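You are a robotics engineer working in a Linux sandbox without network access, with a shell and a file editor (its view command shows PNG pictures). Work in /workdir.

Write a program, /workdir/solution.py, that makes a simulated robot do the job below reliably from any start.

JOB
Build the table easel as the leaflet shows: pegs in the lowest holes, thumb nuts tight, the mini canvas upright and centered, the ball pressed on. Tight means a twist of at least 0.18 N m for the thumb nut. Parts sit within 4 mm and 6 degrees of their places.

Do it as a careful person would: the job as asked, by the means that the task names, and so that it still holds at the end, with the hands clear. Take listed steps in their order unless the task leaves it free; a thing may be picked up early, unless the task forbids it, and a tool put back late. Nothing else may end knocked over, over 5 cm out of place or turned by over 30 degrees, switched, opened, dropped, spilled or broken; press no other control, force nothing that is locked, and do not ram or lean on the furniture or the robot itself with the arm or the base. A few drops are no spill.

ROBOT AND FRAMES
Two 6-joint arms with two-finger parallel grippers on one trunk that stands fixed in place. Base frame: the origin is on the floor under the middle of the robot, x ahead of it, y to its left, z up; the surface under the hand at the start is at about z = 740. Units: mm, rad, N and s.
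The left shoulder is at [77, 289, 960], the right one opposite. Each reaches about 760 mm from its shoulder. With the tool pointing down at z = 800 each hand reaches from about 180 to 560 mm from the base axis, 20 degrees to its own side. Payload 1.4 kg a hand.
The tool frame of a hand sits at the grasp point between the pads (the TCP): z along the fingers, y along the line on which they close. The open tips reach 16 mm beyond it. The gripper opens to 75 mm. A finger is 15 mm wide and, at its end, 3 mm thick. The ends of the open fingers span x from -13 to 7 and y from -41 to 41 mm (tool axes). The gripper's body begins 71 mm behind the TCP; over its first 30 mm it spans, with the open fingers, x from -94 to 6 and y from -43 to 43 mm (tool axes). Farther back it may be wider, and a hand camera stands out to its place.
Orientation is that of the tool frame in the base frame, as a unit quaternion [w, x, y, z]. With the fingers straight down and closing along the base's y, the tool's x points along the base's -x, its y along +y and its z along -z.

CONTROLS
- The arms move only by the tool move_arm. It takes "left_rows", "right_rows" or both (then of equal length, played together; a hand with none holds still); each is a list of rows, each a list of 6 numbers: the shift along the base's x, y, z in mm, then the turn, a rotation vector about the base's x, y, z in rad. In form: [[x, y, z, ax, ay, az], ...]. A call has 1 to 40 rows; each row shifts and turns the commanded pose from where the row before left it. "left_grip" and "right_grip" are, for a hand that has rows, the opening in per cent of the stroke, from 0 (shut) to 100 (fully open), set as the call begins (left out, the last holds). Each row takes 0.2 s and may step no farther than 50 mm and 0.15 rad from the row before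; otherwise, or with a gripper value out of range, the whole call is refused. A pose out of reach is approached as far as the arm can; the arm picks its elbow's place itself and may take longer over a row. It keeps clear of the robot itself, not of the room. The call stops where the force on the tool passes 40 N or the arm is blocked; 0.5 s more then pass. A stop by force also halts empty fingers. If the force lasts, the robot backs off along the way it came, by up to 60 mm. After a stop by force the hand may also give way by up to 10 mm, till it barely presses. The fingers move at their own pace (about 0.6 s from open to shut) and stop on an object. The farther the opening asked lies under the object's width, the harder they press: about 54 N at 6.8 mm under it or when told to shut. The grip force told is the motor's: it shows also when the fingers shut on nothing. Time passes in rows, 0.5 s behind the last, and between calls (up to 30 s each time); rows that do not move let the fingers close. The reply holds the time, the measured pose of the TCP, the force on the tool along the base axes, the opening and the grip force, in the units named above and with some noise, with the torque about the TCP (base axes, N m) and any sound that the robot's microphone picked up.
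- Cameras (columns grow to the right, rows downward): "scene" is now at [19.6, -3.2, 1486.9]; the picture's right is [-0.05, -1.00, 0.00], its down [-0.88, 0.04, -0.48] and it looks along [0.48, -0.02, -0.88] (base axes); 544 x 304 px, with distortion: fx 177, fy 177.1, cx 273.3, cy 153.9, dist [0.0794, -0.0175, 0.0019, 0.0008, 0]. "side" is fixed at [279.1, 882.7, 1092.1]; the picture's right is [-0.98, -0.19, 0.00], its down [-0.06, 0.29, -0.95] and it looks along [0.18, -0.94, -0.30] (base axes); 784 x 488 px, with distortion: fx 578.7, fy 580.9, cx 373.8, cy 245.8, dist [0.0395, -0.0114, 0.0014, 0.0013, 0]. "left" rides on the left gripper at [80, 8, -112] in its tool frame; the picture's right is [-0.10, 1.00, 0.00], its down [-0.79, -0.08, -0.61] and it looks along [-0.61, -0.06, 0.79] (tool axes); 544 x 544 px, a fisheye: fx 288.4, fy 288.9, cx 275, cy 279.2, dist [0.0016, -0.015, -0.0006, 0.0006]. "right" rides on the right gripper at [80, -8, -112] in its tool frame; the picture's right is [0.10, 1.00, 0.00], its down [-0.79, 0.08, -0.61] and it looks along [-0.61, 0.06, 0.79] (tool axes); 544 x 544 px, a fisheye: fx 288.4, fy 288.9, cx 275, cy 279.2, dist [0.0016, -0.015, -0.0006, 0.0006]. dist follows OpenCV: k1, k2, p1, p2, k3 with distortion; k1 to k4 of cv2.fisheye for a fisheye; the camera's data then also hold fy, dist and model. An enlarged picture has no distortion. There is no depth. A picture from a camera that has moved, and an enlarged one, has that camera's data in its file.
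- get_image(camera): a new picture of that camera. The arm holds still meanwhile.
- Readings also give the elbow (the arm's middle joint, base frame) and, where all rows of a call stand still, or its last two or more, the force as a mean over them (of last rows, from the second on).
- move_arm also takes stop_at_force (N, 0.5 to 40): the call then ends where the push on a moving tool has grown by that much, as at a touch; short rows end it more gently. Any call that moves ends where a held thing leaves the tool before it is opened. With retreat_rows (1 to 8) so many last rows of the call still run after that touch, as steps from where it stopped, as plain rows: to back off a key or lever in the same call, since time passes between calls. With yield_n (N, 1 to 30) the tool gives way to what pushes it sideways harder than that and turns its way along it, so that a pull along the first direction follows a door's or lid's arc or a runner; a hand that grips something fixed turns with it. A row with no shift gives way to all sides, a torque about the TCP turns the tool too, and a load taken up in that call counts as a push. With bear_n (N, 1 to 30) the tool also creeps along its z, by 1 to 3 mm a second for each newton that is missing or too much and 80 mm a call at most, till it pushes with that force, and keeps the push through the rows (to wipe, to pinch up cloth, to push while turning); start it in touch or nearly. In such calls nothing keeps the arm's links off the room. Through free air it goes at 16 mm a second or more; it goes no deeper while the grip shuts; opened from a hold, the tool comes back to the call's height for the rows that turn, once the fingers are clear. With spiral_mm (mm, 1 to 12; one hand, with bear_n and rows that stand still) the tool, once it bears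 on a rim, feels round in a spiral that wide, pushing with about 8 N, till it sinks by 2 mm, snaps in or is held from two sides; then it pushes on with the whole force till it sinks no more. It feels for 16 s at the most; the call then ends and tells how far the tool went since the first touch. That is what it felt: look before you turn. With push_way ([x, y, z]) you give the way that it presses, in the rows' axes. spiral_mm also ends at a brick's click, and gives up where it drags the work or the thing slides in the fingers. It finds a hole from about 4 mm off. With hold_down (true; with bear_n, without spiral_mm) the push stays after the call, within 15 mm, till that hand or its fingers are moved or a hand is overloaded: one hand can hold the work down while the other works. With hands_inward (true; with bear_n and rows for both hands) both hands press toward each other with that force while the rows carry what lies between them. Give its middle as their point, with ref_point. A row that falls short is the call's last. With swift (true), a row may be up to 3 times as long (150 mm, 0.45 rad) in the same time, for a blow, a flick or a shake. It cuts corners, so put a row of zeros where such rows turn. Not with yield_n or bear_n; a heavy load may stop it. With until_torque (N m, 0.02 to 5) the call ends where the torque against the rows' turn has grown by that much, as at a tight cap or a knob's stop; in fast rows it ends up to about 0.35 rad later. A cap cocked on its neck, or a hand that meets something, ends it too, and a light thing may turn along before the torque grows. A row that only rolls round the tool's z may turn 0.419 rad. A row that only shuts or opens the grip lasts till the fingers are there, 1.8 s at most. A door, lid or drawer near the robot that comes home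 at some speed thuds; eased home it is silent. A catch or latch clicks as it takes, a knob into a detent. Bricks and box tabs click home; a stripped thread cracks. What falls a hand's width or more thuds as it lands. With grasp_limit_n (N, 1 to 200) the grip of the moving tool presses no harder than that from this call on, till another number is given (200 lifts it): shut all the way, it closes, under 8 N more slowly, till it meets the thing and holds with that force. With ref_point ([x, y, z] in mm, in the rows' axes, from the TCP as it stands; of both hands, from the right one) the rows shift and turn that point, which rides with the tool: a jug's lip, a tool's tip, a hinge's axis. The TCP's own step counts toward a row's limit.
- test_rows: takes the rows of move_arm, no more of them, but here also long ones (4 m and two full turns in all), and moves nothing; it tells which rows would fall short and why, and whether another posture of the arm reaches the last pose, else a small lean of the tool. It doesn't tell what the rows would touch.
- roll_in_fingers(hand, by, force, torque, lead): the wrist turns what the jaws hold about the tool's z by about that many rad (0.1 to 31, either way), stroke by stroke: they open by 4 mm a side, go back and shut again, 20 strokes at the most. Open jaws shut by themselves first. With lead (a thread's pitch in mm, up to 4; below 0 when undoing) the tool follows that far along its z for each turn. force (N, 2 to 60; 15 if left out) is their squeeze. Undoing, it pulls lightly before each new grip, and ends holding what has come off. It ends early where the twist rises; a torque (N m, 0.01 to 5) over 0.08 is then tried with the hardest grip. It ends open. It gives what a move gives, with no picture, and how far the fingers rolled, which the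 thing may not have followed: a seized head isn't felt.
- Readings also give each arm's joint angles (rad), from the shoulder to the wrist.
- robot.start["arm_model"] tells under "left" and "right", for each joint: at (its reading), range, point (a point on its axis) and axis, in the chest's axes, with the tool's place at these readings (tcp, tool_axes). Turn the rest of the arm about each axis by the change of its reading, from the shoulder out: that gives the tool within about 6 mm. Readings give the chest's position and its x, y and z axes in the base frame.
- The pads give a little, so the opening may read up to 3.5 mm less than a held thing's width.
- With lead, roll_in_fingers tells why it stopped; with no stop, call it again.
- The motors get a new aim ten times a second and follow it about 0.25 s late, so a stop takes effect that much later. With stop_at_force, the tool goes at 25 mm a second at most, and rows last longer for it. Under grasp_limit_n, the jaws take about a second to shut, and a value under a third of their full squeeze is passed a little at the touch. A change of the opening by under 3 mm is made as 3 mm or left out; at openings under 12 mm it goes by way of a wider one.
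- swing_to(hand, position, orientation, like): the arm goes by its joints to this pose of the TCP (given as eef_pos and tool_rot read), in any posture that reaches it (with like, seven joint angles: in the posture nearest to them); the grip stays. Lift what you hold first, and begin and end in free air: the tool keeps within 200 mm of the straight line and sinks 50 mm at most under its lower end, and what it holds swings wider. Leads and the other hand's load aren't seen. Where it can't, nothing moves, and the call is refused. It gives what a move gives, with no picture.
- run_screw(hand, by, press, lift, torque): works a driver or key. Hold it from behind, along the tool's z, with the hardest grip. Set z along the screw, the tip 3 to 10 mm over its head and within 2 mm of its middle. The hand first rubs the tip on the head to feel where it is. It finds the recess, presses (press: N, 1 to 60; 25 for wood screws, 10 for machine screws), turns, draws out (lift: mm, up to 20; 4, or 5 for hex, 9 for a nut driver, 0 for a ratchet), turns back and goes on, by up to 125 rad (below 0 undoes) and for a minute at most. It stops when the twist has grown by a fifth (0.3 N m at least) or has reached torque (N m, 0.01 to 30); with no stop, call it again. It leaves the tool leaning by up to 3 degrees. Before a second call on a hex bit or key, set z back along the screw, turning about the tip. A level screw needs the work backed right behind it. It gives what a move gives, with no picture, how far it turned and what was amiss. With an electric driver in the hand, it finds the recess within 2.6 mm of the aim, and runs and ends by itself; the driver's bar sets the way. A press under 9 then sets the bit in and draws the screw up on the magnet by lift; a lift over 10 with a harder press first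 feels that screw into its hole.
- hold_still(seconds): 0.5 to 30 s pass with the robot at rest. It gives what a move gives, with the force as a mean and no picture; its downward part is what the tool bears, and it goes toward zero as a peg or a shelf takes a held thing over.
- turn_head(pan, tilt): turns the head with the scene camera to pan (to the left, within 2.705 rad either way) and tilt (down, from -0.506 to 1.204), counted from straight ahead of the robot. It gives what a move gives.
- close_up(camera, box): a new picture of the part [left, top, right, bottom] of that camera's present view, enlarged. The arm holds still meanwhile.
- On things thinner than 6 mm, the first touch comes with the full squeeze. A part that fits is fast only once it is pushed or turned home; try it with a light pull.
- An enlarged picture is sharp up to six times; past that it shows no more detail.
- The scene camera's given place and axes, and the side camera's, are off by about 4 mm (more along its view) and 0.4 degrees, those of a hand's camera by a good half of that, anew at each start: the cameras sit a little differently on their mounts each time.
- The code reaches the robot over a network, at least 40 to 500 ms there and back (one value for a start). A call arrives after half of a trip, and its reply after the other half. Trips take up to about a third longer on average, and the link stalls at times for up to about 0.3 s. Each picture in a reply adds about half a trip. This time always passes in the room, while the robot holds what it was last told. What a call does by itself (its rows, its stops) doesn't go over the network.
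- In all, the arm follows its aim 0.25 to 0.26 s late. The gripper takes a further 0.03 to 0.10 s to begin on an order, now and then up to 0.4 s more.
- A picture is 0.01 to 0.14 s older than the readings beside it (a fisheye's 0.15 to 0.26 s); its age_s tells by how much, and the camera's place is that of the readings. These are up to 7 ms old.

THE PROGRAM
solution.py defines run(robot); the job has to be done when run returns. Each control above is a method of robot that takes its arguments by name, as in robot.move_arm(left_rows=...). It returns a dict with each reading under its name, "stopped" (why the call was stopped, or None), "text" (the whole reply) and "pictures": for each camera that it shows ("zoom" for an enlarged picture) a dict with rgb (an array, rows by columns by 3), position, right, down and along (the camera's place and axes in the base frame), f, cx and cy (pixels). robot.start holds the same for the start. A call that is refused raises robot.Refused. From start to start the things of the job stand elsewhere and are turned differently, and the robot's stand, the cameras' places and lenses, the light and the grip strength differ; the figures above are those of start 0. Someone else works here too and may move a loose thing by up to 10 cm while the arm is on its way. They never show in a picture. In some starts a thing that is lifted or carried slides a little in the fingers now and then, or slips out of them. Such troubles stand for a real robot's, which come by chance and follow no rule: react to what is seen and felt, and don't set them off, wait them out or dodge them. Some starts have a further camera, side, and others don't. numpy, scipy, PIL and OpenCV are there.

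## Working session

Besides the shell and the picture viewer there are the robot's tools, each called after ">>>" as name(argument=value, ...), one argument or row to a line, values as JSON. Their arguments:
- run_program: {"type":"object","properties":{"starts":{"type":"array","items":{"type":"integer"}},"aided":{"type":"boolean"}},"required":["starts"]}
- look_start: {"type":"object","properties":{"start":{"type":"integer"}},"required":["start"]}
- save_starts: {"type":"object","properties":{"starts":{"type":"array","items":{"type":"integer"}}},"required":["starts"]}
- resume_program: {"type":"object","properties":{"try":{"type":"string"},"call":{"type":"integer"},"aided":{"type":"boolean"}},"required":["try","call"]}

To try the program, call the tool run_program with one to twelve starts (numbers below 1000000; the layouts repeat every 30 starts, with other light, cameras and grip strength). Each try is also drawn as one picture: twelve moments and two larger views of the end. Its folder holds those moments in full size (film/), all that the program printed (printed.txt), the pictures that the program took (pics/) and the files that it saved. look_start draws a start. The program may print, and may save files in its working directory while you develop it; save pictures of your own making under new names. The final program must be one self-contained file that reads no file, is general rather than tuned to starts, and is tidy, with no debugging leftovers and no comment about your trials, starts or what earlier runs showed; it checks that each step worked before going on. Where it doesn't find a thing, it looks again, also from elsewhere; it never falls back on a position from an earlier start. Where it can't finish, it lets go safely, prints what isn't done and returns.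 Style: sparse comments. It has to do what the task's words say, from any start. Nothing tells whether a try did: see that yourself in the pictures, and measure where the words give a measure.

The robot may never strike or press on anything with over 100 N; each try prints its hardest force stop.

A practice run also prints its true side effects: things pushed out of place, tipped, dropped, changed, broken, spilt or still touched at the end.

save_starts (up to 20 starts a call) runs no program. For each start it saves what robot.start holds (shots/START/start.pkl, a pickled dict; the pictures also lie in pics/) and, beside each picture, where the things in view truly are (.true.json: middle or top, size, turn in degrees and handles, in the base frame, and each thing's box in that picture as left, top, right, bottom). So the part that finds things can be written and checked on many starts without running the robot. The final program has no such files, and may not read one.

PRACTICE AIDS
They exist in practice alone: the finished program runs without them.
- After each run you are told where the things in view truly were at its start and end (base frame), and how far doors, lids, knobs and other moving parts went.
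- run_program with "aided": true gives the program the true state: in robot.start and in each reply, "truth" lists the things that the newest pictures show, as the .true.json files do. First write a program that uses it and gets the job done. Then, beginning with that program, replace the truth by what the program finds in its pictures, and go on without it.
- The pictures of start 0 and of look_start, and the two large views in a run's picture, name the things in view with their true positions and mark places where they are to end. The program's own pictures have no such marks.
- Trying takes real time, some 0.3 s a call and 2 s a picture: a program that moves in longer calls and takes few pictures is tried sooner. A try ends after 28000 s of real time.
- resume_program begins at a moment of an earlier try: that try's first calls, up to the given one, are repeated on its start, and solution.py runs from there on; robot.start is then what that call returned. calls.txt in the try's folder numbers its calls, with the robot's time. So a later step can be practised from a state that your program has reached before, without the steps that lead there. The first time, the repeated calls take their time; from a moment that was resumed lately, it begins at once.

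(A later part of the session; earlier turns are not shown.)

```bash
cd /workdir; cat src/n_build.py; sed -n 285,387p src/l_mate.py
```

```text
# ---------------------------------------------------------------- the job

# How far a nut or the ball may stand out before it is made fast.
HIGHEST_LOOSE = dict(nut=8.5, ball=4.5)
# How far any part may stand out in the end.
ALLOWED = 3.2


class Builder(Planner):
    def get_ready(self):
        for arm in self.arms:
            self.aim_camera(arm)
            arm.follow([PARKED])

    def get_bearings(self):
        for arm in self.arms:
            arm.forget()
            self.park(arm)
        self.first_survey()
        self.base().loosen()
        for arm in self.arms:
            self.calibrate(arm)
        self.align_head()

    def line_up(self, arm, seat):
        """Brings the held part before its seat and returns the pose to seat it in."""
        thing = arm.held
        for _ in range(3):
            cost, P = self.seat_costs(arm, seat, thing, inv(thing.local())[None], np.array([arm.gap]),
                                      self.guide(seat), -2.5)
            log("line up", cost)
            if cost[0] >= NEVER:
                raise Trouble(f"the {thing.kind} is held badly")
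            before = thing.local()
            self.go(arm, arm.joints(self.tool_at(arm, seat, P[0], seat.travel + 18))[0])
            self.check_hold(arm)
            slid = gap_between(before, thing.local())
            if norm(slid[:3]) + 100 * norm(slid[3:]) < 8:
                break
        return P[0]

    def lead_in(self, arm, seat, P, mouths):
        self.at_seat = seat, P
        for mouth in mouths:
            self.thread(arm, seat, P, mouth)
        if seat.kind in HIGHEST_LOOSE:
            arm.slide(self.tool_at(arm, seat, P, 3 if seat.kind == "nut" else 0), 3, trust=0)
        else:
            self.send_home(arm, seat, P)
        self.release(arm, seat, P)
        self.withdraw(arm)
        self.at_seat = None
        self.find_seated(arm, seat, RIVALS)
        self.dismiss_eye()

    def insert(self, seat):
        arm = next((a for a in self.arms if a.held), None) or self.fetch(seat)
        P = self.line_up(arm, seat)
        self.post_eye(arm, seat, P, seat.mouths[0])
        self.sight(arm, seat, P, seat.mouths[0], 14 if seat.kind == "canvas" else 8)
        save(f"{SEATS.index(seat)}h{self.robot.calls}", self, P=P)
        self.lead_in(arm, seat, P, seat.mouths)

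    def reseat(self, seat, afresh):
        """Takes hold of a part that doesn't sit as it should and works it home, if need be from the start."""
        thing, P = self.seated[seat], seat.poses[0]
        plan = self.direct_plan(seat, thing)
        arm = plan.arm
        log("RESEAT", seat.kind, arm.hand, plan.cost, afresh)
        if plan.cost >= NEVER:
            raise Trouble(f"the {seat.kind} can't be taken hold of again")
        self.park(self.other(arm))
        self.go(arm, arm.joints(self.approach(thing.world() @ plan.shut)[2])[0], plan.gap)
        for step in (1, 0):
            self.find_seated(arm, seat)
            arm.slide(self.approach(thing.world() @ plan.shut)[step], 6, trust=0.4)
        self.close_on(thing, plan)
        del self.seated[seat]
        self.at_seat = seat, P
        self.post_eye(arm, seat, P, 10)
        out = self.sight(arm, seat, P, seat.tell, 8)[1]
        mouths = [m for m in seat.mouths if m < out + 2 or afresh and m == seat.mouths[-1]]
        self.lead_in(arm, seat, P, [] if self.covered(seat) else mouths)

    def covered(self, seat):
        return any(s in self.seated and s.kind != seat.kind for s in SEATS[SEATS.index(seat):])

    def astray(self, seat):
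        d = self.offset(self.seated[seat], seat, seat.poses[0])
        if seat.kind == "canvas":
            return abs(d[0]) > 2 or abs(d[1]) > 4 or norm(d[3:]) > 5 * DEG
        return norm(np.cross(d[:3], seat.out)) > 5 or norm(np.cross(d[3:], seat.out)) > 7 * DEG

    def sits_well(self, seat):
        loose = seat.kind in HIGHEST_LOOSE and seat not in self.fastened
        return self.height(seat) < (HIGHEST_LOOSE if loose else HIGHEST)[seat.kind] and not self.astray(seat)

    def adopt(self, seat):
        """Looks whether a part that is lost or in doubt is in its place."""
        if seat not in self.seated:
            thing = new_thing(seat.kind, self.guide(seat) @ seat.poses[0])
            self.seated[seat] = thing.put(inv(self.base().world()) @ thing.T, self.base())
            self.things.append(thing)
        self.seated[seat].doubted = False
        if not self.inspect(seat):
            self.lose(self.seated.pop(seat))
            self.survey()

    def install(self, seat):
        lost = seat not in self.seated and not self.loose(seat.kind) and not any(a.held for a in self.arms)
        if lost or seat in self.seated and self.seated[seat].doubted:
            self.adopt(seat)
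        if seat not in self.seated:
            if seat.kind == "canvas":
                self.clear(self.lane())
            self.insert(seat)
        self.put_right(seat)
        if seat.kind in HIGHEST_LOOSE and seat not in self.fastened:
            (self.tighten if seat.kind == "nut" else self.press)(seat)

    def put_right(self, seat):
        """Works a part home; one that stands out by less than allowed is left so if it can't be helped."""
        for attempt in range(4):
            if seat.kind == "canvas" or not self.sits_well(seat):
                self.inspect(seat)
            if self.sits_well(seat):
                return
            if self.height(seat) < ALLOWED and not self.astray(seat):
                if attempt or seat in self.fastened or self.direct_plan(seat, self.seated[seat]).cost >= NEVER:
                    return
            if seat in self.fastened:
                self.fastened.remove(seat)
            elif attempt < 3:
                self.reseat(seat, attempt > 0 or seat.kind != "canvas" and self.astray(seat))
        raise Trouble(f"the {seat.kind} doesn't sit in its place")

    def check(self, seat):
        if seat in self.seated and not self.inspect(seat):
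            raise Trouble(f"the {seat.kind} can't be made out in its place")
        self.install(seat)

    def lay_down(self, arm):
        thing = arm.held
        rest = min(resting(thing.kind), key=lambda T: -T[2, :3] @ thing.taken_from[2, :3])
        spots, cost = self.spots(thing, rest if thing.kind == "canvas" else thing.taken_from)
        runs = self.approach(spots @ inv(thing.local()))
        cost = cost + self.reach_cost(arm, runs)
        best = np.argsort(cost)[:60]
        bodies = [t for t in self.things if t is not thing] + self.fixtures
        cost = cost[best] + self.room_cost(arm, runs[best], np.full(len(best), min(75, arm.gap + 13)), bodies)
        self.put_down(arm, spots[best[cost.argmin()]])
        self.mistrust(thing)

    def back_out(self, arm, seat, P):
        """Draws the held part off the easel; leaves it there if it bears other parts or doesn't come."""
        d = self.offset(arm.held, seat, P)
        out = d[:3] @ seat.out
        if not self.covered(seat) and out < seat.travel + 10:
            # Level first: a part that is cocked on its guides would take the easel along.
            for height in (out + min(seat.span, SOCKET_X) * abs(d[4]), seat.travel + 10):
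                arm.slide(self.tool_at(arm, seat, P, max(height, out + 2), d[:3] - out * seat.out), 5, stop_at_force=18)
        if self.covered(seat) or self.offset(arm.held, seat, P)[:3] @ seat.out < seat.mouths[0] - 3:
            self.release(arm, seat, P)
            self.seated[seat].doubted = True

    def free_hands(self, keep=()):
        """Draws the hands back from the work and lays down what they hold, save the kinds to keep."""
        for arm in sorted(self.arms, key=lambda a: a.held is None):
            if arm.held and arm.gap < 2:
                self.lose(arm.held)
                arm.held = None
            if arm.held is None and arm.gap < KNOB_GAP - 2:
                arm.set_gap(KNOB_GAP)
            if arm.held and self.at_seat:
                self.back_out(arm, *self.at_seat)
            self.withdraw(arm)
        self.eye = self.at_seat = None
        self.steady.clear()
        for arm in self.arms:
            if arm.held and arm.held.kind not in keep:
                self.park(self.other(arm))
                self.lay_down(arm)

    def persist(self, step, attempts):
        for attempt in range(attempts):
            try:
                if attempt and self.aligned:
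                    self.free_hands(["canvas"] * (attempt % 3 > 0))
                    self.survey()
                return step()
            except (Trouble, ValueError, self.robot.Refused) as trouble:
                log("TROUBLE", trouble, "" if isinstance(trouble, Trouble) else traceback.format_exc())
                save(f"t{self.robot.calls}", self)
                if attempt == attempts - 1:
                    raise

    def work(self, steps):
        """Takes the steps in turn, each with its number of attempts, and returns the names of those left undone."""
        for i, (name, step, attempts) in enumerate(steps):
            try:
                self.persist(step, attempts)
            except Exception as trouble:
                print(f"Stopped while {name}: {trouble}.")
                self.stand_back()
                return [name for name, _, _ in steps[i:]]
        return []

    def building(self):
        return ([("getting ready", self.get_ready, 1), ("taking bearings", self.get_bearings, 6),
                 ("finding the parts", self.survey, 2), ("setting the base down", self.make_site, 12)]
                + [(f"fitting the {s.kind}", partial(self.install, s), 12) for s in SEATS])

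    def tidying(self):
        return [("putting the canvas holder back", self.restore_holder, 4)]

    def checking(self):
        return [(f"checking the {s.kind}", partial(self.check, s), 3) for s in SEATS[-3:]]

    def stand_back(self):
        for step in (self.free_hands, *(partial(self.drop_gently, arm) for arm in self.arms),
                     *(partial(self.park, arm) for arm in self.arms)):
            try:
                step()
            except Exception as trouble:
                print(f"While standing back: {trouble}")

    def drop_gently(self, arm):
        """Lowers what is still held till it rests on something, and lets go."""
        if arm.held:
            arm.slide(moved(arm.T, (TABLE - apply(arm.held.world(), arm.held.shape.verts)[:, 2].min()) * EZ), 5,
                      stop_at_force=8)
            self.let_go(arm)
            self.withdraw(arm)


def run(robot):
    builder = Builder(robot)
    unbuilt = builder.work(builder.building())
    untidy = builder.work(builder.tidying())
    undone = (unbuilt or builder.work(builder.checking())) + untidy
    builder.stand_back()
    print(f"Not done: {', '.join(undone)}." if undone else "The easel is built.")
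                    return True
        return False

    def release(self, arm, seat, P):
        thing = arm.held
        self.let_go(arm, self.base(), -2 * self.way_out(seat) * (seat.kind == "peg"))
        thing.put(thing.local() @ inv(P) @ seat.poses[0], self.base())
        self.seated[seat] = thing

    def grip_table(self, seat, thing, rough):
        """The part's grips, and for each arm what they cost at the seat, with the pose to seat it in."""
        coming, shut, width, dislike = grips_for(thing, rough)
        first, which = distinct(np.c_[shut.reshape(-1, 16), width])
        for arm in self.arms:
            cost, goals = self.seat_costs(arm, seat, thing, shut[first], width[first], self.beam())
            yield arm, coming, shut, width, cost[which] + dislike, goals[which]

    def direct_plan(self, seat, thing):
        plans = []
        for arm, coming, shut, width, cost, goals in self.grip_table(seat, thing, self.racked(thing)):
            cost = self.pick_costs(arm, thing, coming, opening(coming, shut, width), cost)
            i = cost.argmin()
            plans.append(Plan(cost[i], arm, coming[i], shut[i], width[i], goals[i]))
        return min(plans, key=lambda p: p.cost)

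    def staged_plan(self, seat, thing, rest=None, short=np.eye(4)):
        """Moves the part to a spot from which it can be seated, as it lies or to just short of another rest."""
        spots, crowding = self.spots(thing, rest)
        onward = np.full(len(spots), NEVER)
        lying = thing if rest is None else new_thing(thing.kind, rest)
        for arm, coming, _, width, cost, _ in self.grip_table(seat, lying, False):
            g = np.argsort(cost)[:30]
            total = cost[g] + self.reach_cost(arm, self.approach(spots[:, None] @ coming[g]))
            s = np.argsort(total.min(1))[:120]
            best = g[total[s].argmin(1)]
            bodies = [t for t in self.things if t is not thing] + self.fixtures
            room = self.room_cost(arm, self.approach(spots[s] @ coming[best]), np.minimum(75, width[best] + 15), bodies)
            onward[s] = np.minimum(onward[s], total[s].min(1) + room)
        good = np.argsort(onward + crowding)[:60]
        return self.transfer_plan(thing, spots[good] @ short, (onward + crowding)[good])

    def tumble_plans(self, seat, thing):
        """Plans that lay a fallen part on another side; the hand can't turn quite so far, so it tips the last bit."""
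        T = thing.world()
        for axis in np.unique([y for _, y, _, _ in GRIPS[thing.kind] if abs(T[2, :3] @ y) < 0.14], axis=0):
            for k in (-1, 1):
                rest, landing = (on_table(thing.kind, T @ turn(axis, k * a * DEG)) for a in (90, 77.5))
                if apply(rest, thing.shape.centre)[2] < TABLE + 32:
                    yield self.staged_plan(seat, thing, rest, inv(rest) @ landing)

    def loose(self, kind):
        return [t for t in self.of_kind(kind) if t.parent is None]

    def fetch(self, seat):
        """Takes a part for the seat in a grip that can seat it, laying it elsewhere first if need be."""
        for thing in self.movables():
            if thing.kind != seat.kind and unevenness(thing.kind, thing.world()) > 4:
                self.clear_away(thing)
        for moves in range(4):
            loose = self.loose(seat.kind)
            if not loose:
                raise Trouble(f"the {seat.kind} can't be found")
            for thing in loose:
                if thing.fallen and thing.kind in SMALL:
                    self.examine(thing)
            plan, thing = min(((self.direct_plan(seat, t), t) for t in loose), key=lambda p: p[0].cost)
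            log("DIRECT", seat.kind, plan.arm.hand, round(plan.cost, 2), plan.shut[:3].round(2).tolist())
            if plan.cost > 4 + 3 * moves and not self.racked(thing):
                rest = resting("canvas")[0] if seat.kind == "canvas" else None
                staged = [(p, t) for t in loose for p in [self.staged_plan(seat, t, rest)] if p]
                tumbling = not staged and plan.cost >= NEVER and seat.kind in SMALL
                if tumbling:
                    staged = [(p, t) for t in loose if upset(t) for p in self.tumble_plans(seat, t) if p]
                first, part = min(staged, key=lambda p: p[0].cost, default=(None, None))
                log("STAGED", tumbling, first and (first.arm.hand, round(first.cost, 2), first.goal[:3, 3]))
                if first and first.cost + 2 + 3 * moves < plan.cost:
                    self.pick(part, first)
                    self.put_down(first.arm, first.goal)
                    if tumbling:
                        self.mistrust(part)
                    continue
            if plan.cost < NEVER:
                self.pick(thing, plan)
                return plan.arm
            if self.racked(thing):
                break
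            if not self.bring_near():
                self.clear_away(thing)
        raise Trouble(f"no grip gets the {seat.kind} to its place")


def upset(thing):
    return abs(thing.world()[2, 2] - resting(thing.kind)[0][2, 2]) > 0.2


def seen_share(C, points, bodies, limbs):
    """The share of the points that a camera at C has in plain view."""
    own = apply(inv(C), points)
    depth = norm(own, axis=1)
    rays, balls = own / depth[:, None], apply(inv(C), limbs)
    along = np.clip(rays @ balls.T, 0, depth[:, None])
    hidden = (norm(rays[:, None] * along[..., None] - balls, axis=-1) < LIMB_RADII[:len(limbs)]).any(1)
    return ((first_hit(bodies, C, rays)[0] > depth - 2) & ~hidden & (rays[:, 2] > 0.65)).mean()
```

```bash
cd /workdir; cat src/k_handle.py
```

```text
# ---------------------------------------------------------------- taking and putting down

NEVER = 1e3
HOVER = 50.0
SMALL = ("peg", "nut", "clamp", "ball")


def strain(value, ample, least):
    """A cost that grows as a margin shrinks from ample to least."""
    return np.where(value < least, NEVER, 4 * (np.maximum(0, ample - value) / (ample - least)) ** 2)


def skew_of(coming, shut):
    return np.arccos(np.clip((coming[..., :3, 1] * shut[..., :3, 1]).sum(-1), -1, 1))


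def opening(coming, shut, width):
    return np.minimum(75.0, width + 15 + 8 * np.round(5 * skew_of(coming, shut)))


def holds(arm):
    return abs(arm.gap + 1 - arm.held.width) < 3.5


class Plan:
    def __init__(self, cost, arm, coming, shut, width, goal):
        self.cost, self.arm, self.coming, self.shut, self.width, self.goal = cost, arm, coming, shut, width, goal
        self.gap = float(opening(coming, shut, width))


class Handler(Surveyor):
    def reach_cost(self, arm, T):
        """The cost of runs of tool poses (last axis but two) for the arm's joints."""
        q, room = arm.joints(T)
        jump = np.abs(np.diff(q, axis=-2)).max((-1, -2)) > 0.9
        return strain(room.min(-1), 0.25, 0.03) + NEVER * jump

    def room_cost(self, arm, T, gaps, bodies, least=1):
        """The cost of runs of tool poses for what they pass close to."""
        cost = np.zeros(len(T))
        for gap in np.unique(gaps):
            runs = T[gaps == gap]
            flat = runs.reshape(-1, 4, 4)
            clear = np.minimum(hand_gaps(flat, gap, bodies + [PLATFORM], 5),
                               Space(arm, None, bodies, gap).limbs(arm.joints(flat)[0]) + 4)
            cost[gaps == gap] = strain(clear.reshape(len(runs), -1).min(1), 7, least)
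        return cost

    def approach(self, T):
        """Tool poses on the way down to grips T."""
        away = -0.6 * T[..., :3, 2] + 0.4 * EZ
        return np.stack([moved(T, away * s) for s in (0, 20, HOVER)], -3)

    def pick_costs(self, arm, thing, coming, gaps, cost, bodies=None):
        """What grips cost for taking a part; those that can't beat the best found count as impossible."""
        T, found = thing.world(), np.full(len(cost), NEVER)
        runs = self.approach(T @ coming)
        cost = cost + self.reach_cost(arm, runs)
        for failed in self.failed_grips:
            d = gap_between(failed, runs[:, 0])
            cost += 5 * ((norm(d[:, :3], axis=1) < 25) & (norm(d[:, 3:], axis=1) < 0.4))
        bodies = [t for t in bodies or self.things if t is not thing] + self.fixtures
        itself = Node(T, shape=SHAPES["stretcher" if thing.kind == "canvas" else thing.kind])
        order = np.argsort(cost)[:(cost < NEVER).sum()]
        for k in np.split(order, range(120, len(order), 120)):
            if not k.size or found.min() < cost[k[0]] + 1:
                break
            found[k] = cost[k] + self.room_cost(arm, runs[k], gaps[k], bodies)
            wide = gaps[k].min() if thing.kind == "base" else 75
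            found[k] += strain(hand_gaps(runs[k, 0], wide, [itself], NEVER), 4, 0)
            for step, beyond in ((1, 20), (2, HOVER)):
                sight_line = np.linspace(arm.lens.T[:3, 3], beyond * EZ, 16)
                found[k] += 7 * (cloud_gaps(sight_line, np.zeros(16), runs[k, step], bodies + [PLATFORM]) < 2)
        return found

    def taking_cost(self, thing, bodies=None):
        coming, shut, width, dislike = grips_for(thing, True)
        return min(self.pick_costs(arm, thing, coming, opening(coming, shut, width), dislike, bodies).min()
                   for arm in self.arms)

    def spots(self, thing, T=None):
        """Free places on the table and how cramped they are, with the part lying as it does now or as at T."""
        T = laid_flat(thing.kind, thing.world() if T is None else T)
        T = moved(T, -apply(T, thing.shape.centre) * (1, 1, 0))
        bodies = [t for t in self.things if t is not thing] + self.fixtures + self.reserved
        spots, clear = np.zeros((0, 4, 4)), np.zeros(0)
        for _ in range(12):
            places = self.rng.uniform((self.edge + 30, -450, 0), (600, 560, 2 * math.pi), (600, 3))
            more = np.array([shift(x, y) @ turn(EZ, a) @ T for x, y, a in places])
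            covered = apply(more, CLOUDS[thing.kind][::4])
            border = np.c_[covered[..., :2].min(1) - (self.edge, self.ends[0]), self.ends[1] - covered[..., 1].max(1)]
            more = more[border.min(1) > (70 if thing.kind in ("peg", "ball") else 10)]
            gaps = part_gaps(thing.kind, more, bodies, table=False)
            spots, clear = np.concatenate([spots, more[gaps > 10]]), np.r_[clear, gaps[gaps > 10]]
            if len(spots) > 200:
                break
        if not len(spots):
            raise Trouble(f"there is no room to put the {thing.kind} down")
        return spots, strain(clear, FAR, 10) / 2

    def look_at(self, arm, thing, reach, either_way=False):
        """Finds a lying part exactly; with either_way it may also lie end for end."""
        T, centre = thing.world(), middle(thing)
        view = arm.snap(centre + (thing.shape.radius + reach + 8) * OCTAHEDRON)
        rivals = [T, shift(*centre) @ turn(EZ, math.pi) @ shift(*-centre) @ T][:1 + either_way]
        likeness = []
        for rival in rivals + [None]:
            if rival is None:
                best = int(np.argmax(likeness))
                if best == len(rivals) - 1:
                    break
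            arm.loosen()
            start = rivals[best] if rival is None else rival
            thing.put(start, play=lying_play(start, reach / 3, reach * 15 / thing.shape.radius + 1))
            self.fit([view], [thing], reach, 2)
            fit = self.fit([view], [thing], 4, 2)
            likeness.append(fit.likeness(thing) + 0.04 * (rival is T))
        log("look", thing.kind, round(fit.quality(thing), 2), np.round(likeness, 2), thing.play @ thing.x / MM_DEG, arm.tool.play @ arm.tool.x / MM_DEG)
        if fit.quality(thing) < 0.55:
            show(fit, [view])
            thing.put(T).doubted, thing.fallen = True, thing.kind in self.dropped
            raise Trouble(f"the {thing.kind} isn't where it was")
        fit.keep(thing)
        arm.learn(fit)
        if best:
            raise Trouble(f"the {thing.kind} lies the other way round")

    def find_hold(self, arm):
        """Finds how the part sits in the fingers, and tells whether it could be made out."""
        thing, before, found = arm.held, arm.held.local(), []
        if arm.gap < 2:
            raise Trouble(f"the {thing.kind} has slipped from the fingers")
        if not holds(arm):
            return False
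        view = arm.snap(apply(arm.T, (10, 0, 10) + min(thing.shape.radius + 25, 110) * OCTAHEDRON))
        arm.tool.loosen()
        for slip in (2, 7, 16):
            self.hold(arm, before, slip)
            self.fit([view], [thing], 3 * slip, 2)
            quality = self.fit([view], [thing], 3, 2).quality(thing)
            log("hold", thing.kind, round(quality, 2), thing.play @ thing.x / MM_DEG, arm.gap)
            if quality > 0.53:
                found.append((quality - 0.005 * slip, thing.local()))
            if quality > 0.7:
                break
        thing.put(max(found, key=lambda f: f[0], default=(0, before))[1], arm.tool)
        return bool(found)

    def check_hold(self, arm):
        if not self.find_hold(arm):
            raise Trouble(f"the {arm.held.kind} isn't in the fingers as it should be")

    def hold(self, arm, seen, slip=2.0, lengthwise=0.0):
        """Hangs the held part on the tool near where it was seen: it may slide between the pads but hardly tip."""
        thing, pad = arm.held, shift(z=PAD)
        slid = gap_between(pad, seen @ thing.grip @ pad) * (1, 0, 1, 0, 1, 0)
        shut = thing.grip @ pad @ inv(stepped(pad, slid))
        play = np.kron(np.eye(2), shut[:3, :3]) * (slip, 0.4, slip, 1.2, 1.5 * slip, 1.2) * MM_DEG
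        play = np.c_[play, lengthwise * np.eye(6)[0]]
        thing.put(inv(shut), arm.tool).loosen(play, apply(shut, (0, 0, PAD))).start_at(seen)

    def pick(self, thing, plan):
        arm = plan.arm
        if thing.kind == "peg" and abs((thing.world() @ plan.coming)[2, 1]) > 0.15:
            # Leaning fingers come in narrow, or the lower one meets the table before the upper one is round the peg.
            plan.gap = plan.width + 10
        self.park(self.other(arm))
        self.failed_grips.append(thing.world() @ plan.coming)
        self.go(arm, arm.joints(self.approach(thing.world() @ plan.coming)[-1])[0], plan.gap)
        self.look_at(arm, thing, 14, thing.kind in ("mast", "upright", "ledge", "clamp", "peg"))
        arm.slide(self.approach(thing.world() @ plan.coming)[1], trust=0.4)
        self.look_at(arm, thing, 5)
        arm.slide(thing.world() @ plan.coming, 6, stop_at_force=14)
        log("at grip", gap_between(thing.world() @ plan.coming, arm.T) / MM_DEG, arm.stopped, arm.force)
        if norm(gap_between(thing.world() @ plan.coming, arm.T)[:3]) > 7:
            raise Trouble(f"the fingers don't get down to the {thing.kind}")
        thing.taken_from = thing.world()
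        if self.racked(thing):
            self.unrack(thing, plan)
        else:
            self.close_on(thing, plan)
            arm.slide(moved(arm.T, (42 if thing.kind == "canvas" else 22) * EZ), 8)
        if self.find_hold(arm):
            self.failed_grips.pop()

    def close_on(self, thing, plan):
        arm = plan.arm
        arm.set_gap(0)
        log("shut", arm.gap, plan.width, arm.force)
        if abs(arm.gap + 1 - plan.width) > 3.5:
            arm.set_gap(plan.gap)
            raise Trouble(f"the fingers missed the {thing.kind}")
        arm.held, thing.grip, thing.width = thing.put(inv(plan.shut), arm.tool), plan.shut, plan.width

    def racked(self, thing):
        return thing.kind == "canvas" and norm(thing.world()[:3, 3] - self.of_kind("holder")[0].world()[:3, 3]) < 20

    def unrack(self, thing, plan):
        """Tips the canvas flat between the pads, and draws it near enough to lift it straight out of its holder."""
        def first_in_reach(poses, rise):
            runs = np.array([[P @ shift(z=z) @ plan.shut for z in (0, rise)] for P in poses])
            return poses[np.minimum(arm.joints(runs)[1].min(1), 0.1).argmax()]

        arm, T, far = plan.arm, thing.world(), np.sign(plan.coming[1, 2].round(2))
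        holder, edge = self.of_kind("holder")[0], shift(0, -35 * far, -6)
        tipped = first_in_reach([T @ edge @ turn(EX, far * a * DEG) @ inv(edge) for a in range(30)], 0)
        drawn = first_in_reach([T @ shift(y=-far * s) for s in range(0, 160, 4)], 42)
        log("UNRACK", far, gap_between(T, tipped) / MM_DEG, gap_between(T, drawn)[:3])
        arm.slide(tipped @ plan.shut, 6)
        self.close_on(thing, plan)
        if self.holder_home is None:
            self.holder_home = holder.world()
        holder.put(drawn @ inv(T) @ holder.world())
        for step in (shift(0, -6 * far, 2), shift(z=2), shift(z=42)):
            arm.slide(drawn @ step @ plan.shut, 6, trust=0)

    def lane(self):
        """The strip of table over which the canvas may have to be drawn."""
        T = self.of_kind("holder")[0].world()
        y = min(apply(inv(T), self.shoulders()), key=norm)[1]
        return Node(T, shape=Shape(GREY).box((-118, 118), (0, np.sign(y) * max(45, abs(y) - 475)), (0, 60)).done())

    def restore_holder(self):
        """Pushes the canvas holder back to where it stood, with the tips of the open fingers."""
        if self.holder_home is None:
            return
        holder, home = self.of_kind("holder")[0], self.holder_home
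        for _ in range(3):
            if holder.world()[:3, 0] @ home[:3, 0] < 0:
                holder.put(holder.world() @ turn(EZ, math.pi))
            d = gap_between(holder.world(), home)
            log("HOLDER", d / MM_DEG)
            if norm(d[:2]) < 22 and abs(d[5]) < 15 * DEG:
                return
            way = np.sign(d[:3] @ home[:3, 1]) * EY
            tips = np.array([frame(-41 * way + 14 * EZ, rot(np.cross(way, EZ) * a * DEG) @ -EZ, k * EX) @ shift(z=-16)
                             for a in (20, 30, 40, 48) for k in (-1, 1)])
            above = shift(*(40 * EZ - 15 * way))
            stops = (holder.world() @ above, *line(holder.world() @ shift(*-12 * way), home, 3))
            runs = np.stack([T @ tips for T in stops], 1)
            bodies = [t for t in self.things if t is not holder] + self.fixtures
            costs = [self.reach_cost(arm, runs) + self.room_cost(arm, runs, np.full(len(runs), 70), bodies)
                     + strain(hand_gaps(runs[:, 1], 70, [holder]), 14, 3) for arm in self.arms]
            a, g = np.unravel_index(np.argmin(costs), np.shape(costs))
            arm = self.arms[a]
            if costs[a][g] >= NEVER:
                break
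            self.park(self.other(arm))
            self.go(arm, arm.joints(runs[g, 0])[0], 70)
            self.look_at(arm, holder, 25)
            arm.slide(holder.world() @ shift(*-12 * way) @ tips[g], 8)
            arm.slide(home @ tips[g], 6, stop_at_force=18)
            holder.put(arm.T @ inv(tips[g]) @ shift(*-way * 2))
            holder.put(shift(*holder.T[:2, 3], TABLE) @ turn(EZ, yaw_of(holder.T)))
            arm.slide(holder.world() @ above @ tips[g], 8)
            self.look_at(arm, holder, 15)
        raise Trouble("the canvas holder isn't back in its place")

    def shoulders(self):
        return np.array([arm.links(arm.q)[0][0] for arm in self.arms])

    def distance(self, points):
        """How far points on the table are from the nearer arm."""
        return norm((points[..., None, :] - self.shoulders())[..., :2], axis=-1).min(-1)

    def drag_plan(self, thing):
        """Hooks shut fingertips over a part's far edge; the plan's goal is a free shift that brings the part near."""
        T, cloud = thing.world(), apply(thing.world(), CLOUDS[thing.kind])
        top = cloud[cloud[:, 2] > cloud[:, 2].max() - 1].mean(0)
        rolls = thing.kind == "peg" and abs(T[2, 2]) < 0.5
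        ways = [k * T[:3, 2] for k in (-1, 1)] if rolls else [rot(EZ * a * 15 * DEG) @ EX for a in range(24)]
        shifts = np.array([unit(way * (1, 1, 0)) * length for way in ways for length in (30, 50, 75)])
        bodies = [t for t in self.things if t is not thing] + self.fixtures
        clear = np.array([part_gaps(thing.kind, line(T, moved(T, d), 5), bodies, False) for d in shifts])
        clear = np.minimum(clear[:, -1], clear.min(1) + np.maximum(0, 8 - clear[:, 0]))
        cost, plans = self.distance(top + shifts) / 10 + strain(clear, 25, 5), []
        for arm, shoulder in zip(self.arms, self.shoulders()):
            for out in (rot(EZ * a * DEG) @ unit((top - shoulder) * (1, 1, 0)) for a in (-25, -12, 0, 12, 25)):
                probes = top - 2.5 * EZ + np.outer(np.arange(130), out)
                edge = np.flatnonzero(thing.shape.distance(apply(inv(T), probes)) < 0).max(initial=0)
                hooks = np.array([frame(top + (edge + 8) * out, math.tan(p * DEG) * out - EZ, k * EZ) @ shift(z=-16)
                                  for p in (35, 43, 50, 55) for k in (-1, 1)])
                aligned = cost + 6 * shifts @ out / norm(shifts, axis=1)
                for d, c in sorted(zip(shifts, aligned), key=lambda s: s[1])[:4]:
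                    runs = np.stack([moved(hooks, s) for s in (40 * EZ, -7 * EZ, d / 2 - 7 * EZ, d - 7 * EZ)], 1)
                    total = (c + self.reach_cost(arm, runs) + self.room_cost(arm, runs, np.zeros(len(runs)), bodies)
                             + 4 * hooks[:, 2, 2] + self.rng.uniform(0, 0.5, len(runs)))
                    hook = inv(T) @ hooks[total.argmin()]
                    plans.append(Plan(total.min(), arm, hook, hook, 0, d))
        return min(plans, key=lambda p: p.cost)

    def drag(self, thing, plan):
        arm, hook = plan.arm, moved(thing.world() @ plan.shut, -middle(thing))
        log("DRAG", thing.kind, arm.hand, middle(thing), hook[:3, 3], hook[:3, 2], plan.goal, plan.cost)
        self.park(self.other(arm))
        self.go(arm, arm.joints(moved(hook, middle(thing) + 40 * EZ))[0], 0)
        self.look_at(arm, thing, 14)
        arm.slide(moved(hook, middle(thing) + 15 * EZ), trust=0.4)
        self.look_at(arm, thing, 5)
        low = moved(hook, middle(thing) - 12 * EZ)
        corners = (arm.T, low, moved(low, plan.goal), moved(low, plan.goal + 50 * EZ))
        arm.trace(np.concatenate([line(a, b, 12)[1:] for a, b in zip(corners, corners[1:])]), trust=0, stop_at_force=25)
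        log("dragged", arm.stopped, arm.force)
        thing.put(moved(thing.world(), plan.goal)).doubted = True
        if thing.kind in SMALL:
            self.mistrust(thing)
        if arm.stopped:
            raise Trouble(f"the {thing.kind} can't be dragged")

    def withdraw(self, arm):
        """Backs the hand out in a straight line, as far as it takes to have room."""
        space, steps, best = self.space(arm), np.arange(0, 161, 8.0), (-NEVER, None)
        ways = [-arm.T[:3, 2], EZ, EZ - arm.T[:3, 2], *(self.rng.normal(size=(24, 3)) - arm.T[:3, 2])]
        for i, way in enumerate(map(unit, ways)):
            if i > 2 and best[0] > 12:
                break
            run = np.array([moved(arm.T, way * s) for s in steps])
            q, room = arm.joints(run)
            clear = space.gaps(q)
            fine = np.cumprod((room > 0.02) & (clear > min(2, clear[0] - 1))).astype(bool)
            merit = np.where(fine, np.minimum(clear, 22) - steps / 40 + np.minimum(steps, 32) / 8, -NEVER)
            best = max(best, (merit.max(), run[merit.argmax()]), key=lambda b: b[0])
        if best[1] is not None:
            arm.slide(best[1], 8)

    def let_go(self, arm, parent=None, push=np.zeros(3)):
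        """Takes the strain off the arm, but for a push, and opens in two steps so that nothing is sent rolling."""
        thing, T, width = arm.held, arm.held.world(), arm.gap
        arm.slide(moved(arm.T, push), rest=0, trust=0)
        for more in (5, 13):
            arm.set_gap(min(75, width + more))
        arm.held = None
        return thing.put(T if parent is None else inv(parent.world()) @ T, parent)

    def mistrust(self, thing):
        thing.fallen = True
        self.dropped.add(thing.kind)

    def lose(self, thing):
        """Gives up a part that has fallen; the canvas may well be standing there, so the arms go on avoiding it."""
        self.mistrust(thing.put(thing.world()))
        if thing.kind != "canvas":
            self.things.remove(thing)

    def put_down(self, arm, T):
        thing = arm.held
        self.go(arm, arm.joints(moved(T, 25 * EZ) @ inv(thing.local()))[0])
        if self.find_hold(arm):
            arm.slide(moved(T, 6 * EZ) @ inv(thing.local()), rest=0, trust=0.4)
        else:
            self.mistrust(thing)
        arm.slide(moved(T, -1 * EZ) @ inv(thing.local()), 3, stop_at_force=12, trust=0)
        log("put", arm.stopped, arm.force, gap_between(T, thing.world()) / MM_DEG)
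        self.let_go(arm).put(T, play=lying_play(T, 3, 3))
        self.withdraw(arm)

    def transfer_plan(self, thing, spots, spot_costs):
        """The best grip that takes a part from where it lies to one of the spots."""
        grips = grips_for(thing, True)
        usable = clears_table(spots[0] @ grips[1]) & (np.abs((spots[0] @ grips[1])[:, 2, 1]) < 0.31)
        if not usable.any():
            return None
        coming, shut, width, dislike = (values[usable] for values in grips)
        bodies, plans = [t for t in self.things if t is not thing] + self.fixtures, []
        for arm in self.arms:
            runs = self.approach(spots[:, None] @ shut)
            there = self.reach_cost(arm, runs) + spot_costs[:, None]
            at_best = self.pick_costs(arm, thing, coming, opening(coming, shut, width), dislike + there.min(0))
            total = at_best - there.min(0) + there
            s, g = np.unravel_index(np.argsort(total, axis=None)[:150], total.shape)
            s, g = s[total[s, g] < NEVER / 2], g[total[s, g] < NEVER / 2]
            cost = total[s, g] + self.room_cost(arm, runs[s, g], np.minimum(75, width[g] + 13), bodies)
            plans += [Plan(c, arm, coming[j], shut[j], width[j], spots[i]) for c, i, j in zip(cost, s, g) if c < NEVER]
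        return min(plans, key=lambda p: p.cost, default=None)

    def seat_costs(self, arm, seat, thing, shut, width, beam, least=1):
        """For each grip, the cost of the best of the seat's poses, and that pose."""
        runs, grip, which = seat.runs(shut, width)
        cost = self.reach_cost(arm, beam @ runs)
        k = cost < NEVER
        bodies = [t for t in self.things if t is not thing] + self.fixtures
        cost[k] += self.room_cost(arm, beam @ runs[k], np.minimum(75, width[grip[k]] + 10), bodies, least)
        return cost[which].min(1), seat.poses[cost[which].argmin(1)]
```

```bash
cd /workdir; cat src/i_plot.py; sed -n 60,70p src/i_grips.py
```

```text
# ---------------------------------------------------------------- finding things on the table

CELL, CORNER = 1.5, np.array([120.0, -620.0])
GROUND = np.dstack(np.meshgrid(CORNER[0] + CELL * np.arange(560), CORNER[1] + CELL * np.arange(940), TABLE,
                               indexing="ij")).astype(np.float32)
HUES = {WOOD: (8, 28), BRASS: (8, 29), BROWN: (28, 39), RED: (39, 62), BLUE: (-178, -145)}
KIT = dict(base=1, ledge=1, rail=1, clamp=1, upright=2, mast=1, nut=2, ball=1, peg=2, block=1, canvas=1)

# The turns in which each part can rest on the table, the usual one first.
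AS_IS, OVER, ON_BACK, ON_FRONT = (turn(EX, a * DEG) for a in (0, 180, -90, 90))
ON_SIDE = turn(EY, 90 * DEG)
RESTS = dict(upright=[ON_BACK, ON_SIDE], peg=[ON_BACK, AS_IS], ledge=[AS_IS, OVER, ON_BACK, ON_FRONT],
             rail=[AS_IS, ON_BACK], nut=[AS_IS, OVER, ON_BACK], mast=[ON_BACK, ON_SIDE],
             canvas=[AS_IS, ON_BACK, ON_FRONT], clamp=[AS_IS, OVER, ON_BACK, ON_FRONT, ON_SIDE, OVER @ ON_SIDE])
FLAT_SIDED = ("base", "upright", "ledge", "rail", "mast", "clamp", "canvas")
BASE_FEET = 3.8


def on_table(kind, T):
    lowest = apply(T, SHAPES[kind].verts)[:, 2].min() - BASE_FEET * (kind == "base")
    return moved(T, (*-apply(T, SHAPES[kind].centre)[:2], TABLE - lowest))


def resting(kind):
    return [on_table(kind, R) for R in RESTS.get(kind, [AS_IS])]


def laid_flat(kind, T):
    """The nearest pose in which a part lies on the table."""
    if kind not in FLAT_SIDED:
        return T
    shape = SHAPES[kind]
    ups = T[:3, :3].T[shape.high - shape.low < 160]
    up = max([*ups, *-ups], key=lambda u: u[2])
    level = pose(R=rot(np.cross(up, EZ) / np.sinc(math.acos(min(1, up[2])) / math.pi)))
    return moved(on_table(kind, level @ T), apply(T, shape.centre) * (1, 1, 0))


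def unevenness(kind, T):
    return norm(apply(T - laid_flat(kind, T), SHAPES[kind].verts), axis=1).max()


def main_hulls(kind):
    shape = SHAPES[kind]
    return [hull for hull, tint in zip(shape.hulls, shape.tints) if tint == shape.tint]


def grown(mask, cells):
    return cv2.dilate(mask.astype(np.uint8), cv2.getStructuringElement(cv2.MORPH_ELLIPSE, (2 * cells + 1,) * 2)) > 0


def closed(mask, cells):
    return ~grown(~grown(mask, cells), cells)


class Plot:
    """Pictures from one camera position, laid flat on the table and sorted by colour."""

    def __init__(self, views):
        self.views, self.eye = views, views[0].node.world()[:3, 3]
        rgb, self.unknown = np.zeros(GROUND.shape, np.float32), np.ones(GROUND.shape[:2], bool)
        for view in views:
            own = apply(inv(view.node.world()), GROUND.reshape(-1, 3)).reshape(GROUND.shape)
            uv = view.pixels(own).astype(np.float32)
            inside = ((uv > 0) & (uv < (view.w - 1, view.h - 1))).all(2) & (own[..., 2] > 0.3 * norm(own, axis=2))
            rgb[inside] = cv2.remap(view.smooth, uv, None, cv2.INTER_LINEAR)[inside]
            self.unknown &= ~inside
        red, green, blue = rgb.transpose(2, 0, 1)
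        # Bright wood burns out in red.
        rgb[..., 0] = np.where(red > 235, np.maximum(red, 1.65 * green - 0.65 * blue), red)
        middle = ~self.unknown & (np.abs(GROUND[..., 0] - 470) < 160) & (np.abs(GROUND[..., 1] - 100) < 500)
        dull = rgb[middle & (np.ptp(rgb, axis=2) < 0.25 * rgb.max(2)) & (rgb.max(2) > 50)]
        table = np.median(dull, 0) if len(dull) else 120
        rgb = cv2.GaussianBlur(rgb, (3, 3), 0.6) / table
        a, b = ((rgb[..., 0] - rgb[..., k]) / (rgb.sum(2) + 0.2) for k in (2, 1))
        vivid, hue, light = np.hypot(a, b), np.arctan2(b, a) / DEG, rgb.mean(2)
        self.tinted = {t: (vivid > 0.11) & (hue > low) & (hue < high) for t, (low, high) in HUES.items()}
        self.tinted[WHITE] = (vivid < 0.11) & (light > min(1.33, 236 / np.mean(table)))
        self.tinted[BLACK] = light < 0.33
        self.grey = (vivid < 0.045) & (light > 0.78) & (light < 1.25)

    def cells(self, points):
        """Where points show on the plot, as column and row."""
        scale = (self.eye[2] - TABLE) / np.maximum(self.eye[2] - points[..., 2:], 20)
        return ((self.eye[:2] + (points[..., :2] - self.eye[:2]) * scale - CORNER) / CELL)[..., ::-1]

    def outline(self, hulls, T, size=GROUND.shape[:2], origin=0, step=1):
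        mask = np.zeros(size, np.uint8)
        for hull in hulls:
            corners = ((self.cells(apply(T, hull)) - origin) / step * 8).round().astype(np.int32)
            cv2.fillConvexPoly(mask, cv2.convexHull(corners), 1, shift=3)
        return mask > 0

    def cover(self, body, margin=2):
        self.unknown = self.unknown | grown(self.outline(body.shape.hulls, body.world()), margin)

    def table_limits(self):
        """The x of the table's near edge, and the y of its right and left edges."""
        def run_end(share, start, way):
            bare = np.r_[share[start::way], 0] > 0.12
            return start + way * bare.argmin()

        near = run_end(self.grey[:, 180:720].mean(1), 230, -1)
        across = self.grey[near + 6:near + 260].mean(0)
        return CORNER[0] + CELL * near, *(CORNER[1] + CELL * run_end(across, 420, way) for way in (-1, 1))

    def leaflet(self):
        """A wedge behind the lower edge of the large white sheet."""
        white = closed(self.tinted[WHITE] & ~self.unknown, 2)
        _, labels, stats, _ = cv2.connectedComponentsWithStats(white.astype(np.uint8))
        if len(stats) < 2 or stats[1:, 4].max() < 2500:
            return None
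        hull = cv2.convexHull(np.argwhere(labels == 1 + stats[1:, 4].argmax()).astype(np.int32))
        corners = CORNER + CELL * cv2.approxPolyDP(hull, 6, True)[:, 0]
        a, b = max(zip(corners, np.roll(corners, 1, 0)), key=lambda e: abs(e[0] - e[1])[1] - 0.8 * (e[0] + e[1])[0])
        along = unit(np.r_[b - a, 0])
        back = np.cross(along, EZ) * np.sign(along[1])
        ends = [np.r_[p, TABLE] + along * k for p, k in ((a, -12), (b, 12))]
        return Node(np.eye(4), shape=Shape(WHITE).solid([p + back * d + EZ * z for p in ends
                                                         for d, z in ((-3, 0), (135, 275), (230, 0))]).done())

    def patch(self, kind):
        tints = (WHITE, BLUE, BLACK, WOOD) if kind == "canvas" else (SHAPES[kind].tint,)
        return np.any([self.tinted[tint] for tint in tints], 0)

    def votes(self, patch):
        """What each cell says for or against a part of the patch's colour being there."""
        return np.where(self.unknown, 0, np.where(patch, 1, np.where(self.tinted[BLACK], 0.3, -1))).astype(np.float32)

    def matches(self, hulls, rest, patch):
        """Poses in which the hulls' outline agrees with the patch, with scores of up to 1, the best first."""
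        patch = closed(patch & ~self.unknown, 2)
        points = np.vstack(hulls)
        centre = (points.min(0) + points.max(0)) / 2
        radius, height = norm(points - centre, axis=1).max(), apply(rest, centre)[2]
        rest = moved(rest, -apply(rest, centre) * (1, 1, 0))
        step, found = 2 if radius > 60 else 1, []
        layers = [cv2.blur(m, (step, step))[::step, ::step] for m in (self.votes(patch), np.float32(patch))]
        area = self.outline(hulls, shift(450) @ rest).sum()
        _, _, stats, middles = cv2.connectedComponentsWithStats(patch.astype(np.uint8))
        blobs = np.flatnonzero(stats[1:, 4] > 0.3 * area) + 1
        for i in sorted(blobs, key=lambda i: abs(math.log(stats[i, 4] / area)))[:5]:
            xy = self.eye[:2] + (CORNER + CELL * middles[i, ::-1] - self.eye[:2]) * (self.eye[2] - height) / (
                self.eye[2] - TABLE)
            for yaw in np.linspace(0, 2 * math.pi, int(np.clip(radius / 4, 6, 30)) * 4, endpoint=False):
                found.append(self._slide(hulls, shift(*xy) @ turn(EZ, yaw) @ rest, height, layers, stats[i], step))
            if max(score for score, _ in found) > 0.8:
                break
        return sorted(found, key=lambda f: -f[0])

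    def _slide(self, hulls, T, height, layers, stats, step):
        """Slides one outline over one blob."""
        spread = self.cells(apply(T, np.vstack(hulls))) / step
        origin = np.floor(spread.min(0)) - 4
        size = np.minimum(np.ceil(spread.max(0)) + 5 - origin, 500).astype(int)
        body = self.outline(hulls, T, size[::-1], origin * step, step)
        ring = grown(body, 4 // step + 1) & ~grown(body, 1)
        spare = np.maximum(size - stats[2:4] // step, 0) + 3
        low, span = stats[:2] // step - spare, stats[2:4] // step + 2 * spare
        window = np.float32([[1, 0, -low[0]], [0, 1, -low[1]]])
        inside, around = (cv2.matchTemplate(cv2.warpAffine(layer, window, tuple(span)), np.float32(m), cv2.TM_CCORR)
                          / max(1, m.sum()) for layer, m in zip(layers, (body, ring)))
        _, score, _, at = cv2.minMaxLoc(inside - 0.8 * around)
        d = (low + at - origin)[::-1] * step * CELL * (self.eye[2] - height) / (self.eye[2] - TABLE)
        return score, moved(T, (*d, 0))

    def find(self, kind, others, least):
        """The best likeness of a part among the patches that nothing explains yet, checked against the edges."""
        shape, tried = SHAPES[kind], []
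        for i, rest in enumerate(resting(kind)):
            found, poses = self.matches(main_hulls(kind), rest, self.patch(kind)), []
            for score, T in found:
                likely = score > max(0.35, found[0][0] - 0.15)
                if likely and len(poses) < 4 and not any(alike(kind, T, P) for P in poses):
                    poses.append(T)
                    thing = new_thing(kind, T, 3, 350 / shape.radius)
                    Fit(self.views, [thing], others, 9, 1)
                    fit = Fit(self.views, [thing], others, 4, 2)
                    log("   try", kind, i, round(score, 2), T[:2, 3], round(yaw_of(T) / DEG), round(fit.likeness(thing), 2))
                    if fit.quality(thing) > 0.5:
                        tried.append((fit.likeness(thing) + score / 2 + 0.06 * (i == 0), thing))
        merit, thing = max(tried, key=lambda t: t[0], default=(0, None))
        log("   merit", kind, merit)
        return new_thing(kind, thing.world(), 4, 0.7) if merit > least else None

    def share(self, body, mask):
        """How much of the body's outline is in the mask."""
        return mask[self.outline(body.shape.hulls, body.world())].mean()


def fillings(plots, kind, around, rng):
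    """Poses near a point, at any slant, in which a part best fills the patches of its colour in all the plots."""
    def scores(turns, places, blur):
        points = cloud @ turns.as_matrix().transpose(0, 2, 1)
        places[:, 2] = np.maximum(places[:, 2], TABLE - points[..., 2].min(1))
        points += places[:, None]
        votes = [ndimage.map_coordinates(cv2.GaussianBlur(layer, (0, 0), blur / CELL), plot.cells(points).T[::-1],
                                         order=0) for plot, layer in zip(plots, layers)]
        return np.mean(votes, (0, 1)) - (points[..., 2].min(1) - TABLE) / 400

    corners = np.vstack(main_hulls(kind))
    centre, half = (corners.max(0) + corners.min(0)) / 2, np.ptp(corners, axis=0) / 2
    cloud = rng.permutation([p for p in CLOUDS[kind] - centre if (np.abs(p) < half + 0.1).all()])[:120]
    levers = np.sqrt(half @ half - half ** 2)
    layers = [plot.votes(closed(plot.patch(kind) & ~plot.unknown, 2)) for plot in plots]
    turns, places = Rotation.random(12000, rng), around * (1, 1, 0) + rng.normal(size=(12000, 3)) * 30
    for spread in np.geomspace(10, 0.6, 18):
        best = np.repeat(np.argsort(-scores(turns, places, 0.7 * spread + 0.5))[:100], 20)
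        noise = rng.normal(size=(2, len(best), 3)) * spread * rng.uniform(0, 1, (len(best), 1))
        turns, places = turns[best] * Rotation.from_rotvec(noise[0] / levers), places[best] + noise[1]
    turns, places = turns[0] * Rotation.create_group("O"), np.tile(places[0], (24, 1))
    likely = np.argsort(-scores(turns, places.copy(), 2))[:24 if kind == "clamp" else 8]
    return [pose(places[i], turns[i].as_matrix()) @ shift(*-centre) for i in likely], levers


def alike(kind, A, B):
    """Whether two poses of a part differ by little, or only by a turn that leaves it the same."""
    if norm(apply(A, SHAPES[kind].centre) - apply(B, SHAPES[kind].centre)) > 12:
        return False
    same = (A[:3, :3] * B[:3, :3]).sum(0)
    same[0] = abs(same[0]) if kind in ("rail", "block", "upright", "mast") else same[0]
    return same[2] > 0.85 and (kind in ("peg", "nut", "ball") or same[0] > 0.85)
    coming, shut, width, dislike = (np.array(v) for v in zip(*found))
    tips = [(x, y, PAD) for x in (-6, 6) for y in (-1, 1)] * np.c_[np.ones(len(width)), width / 2 + 6,
                                                                   np.ones(len(width))][:, None]
    lowest = apply(T @ coming, tips)[..., 2].min(1) - TABLE
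    back = np.maximum(0, 2 - lowest) / np.maximum(-(T @ coming)[:, 2, 2], 0.1)
    for G in (coming, shut):
        G[:, :3, 3] -= G[:, :3, 2] * (PAD + back[:, None])
    ok = (back < 9) & clears_table(T @ coming)
    return coming[ok], shut[ok], width[ok], (dislike + back / 4)[ok]
```

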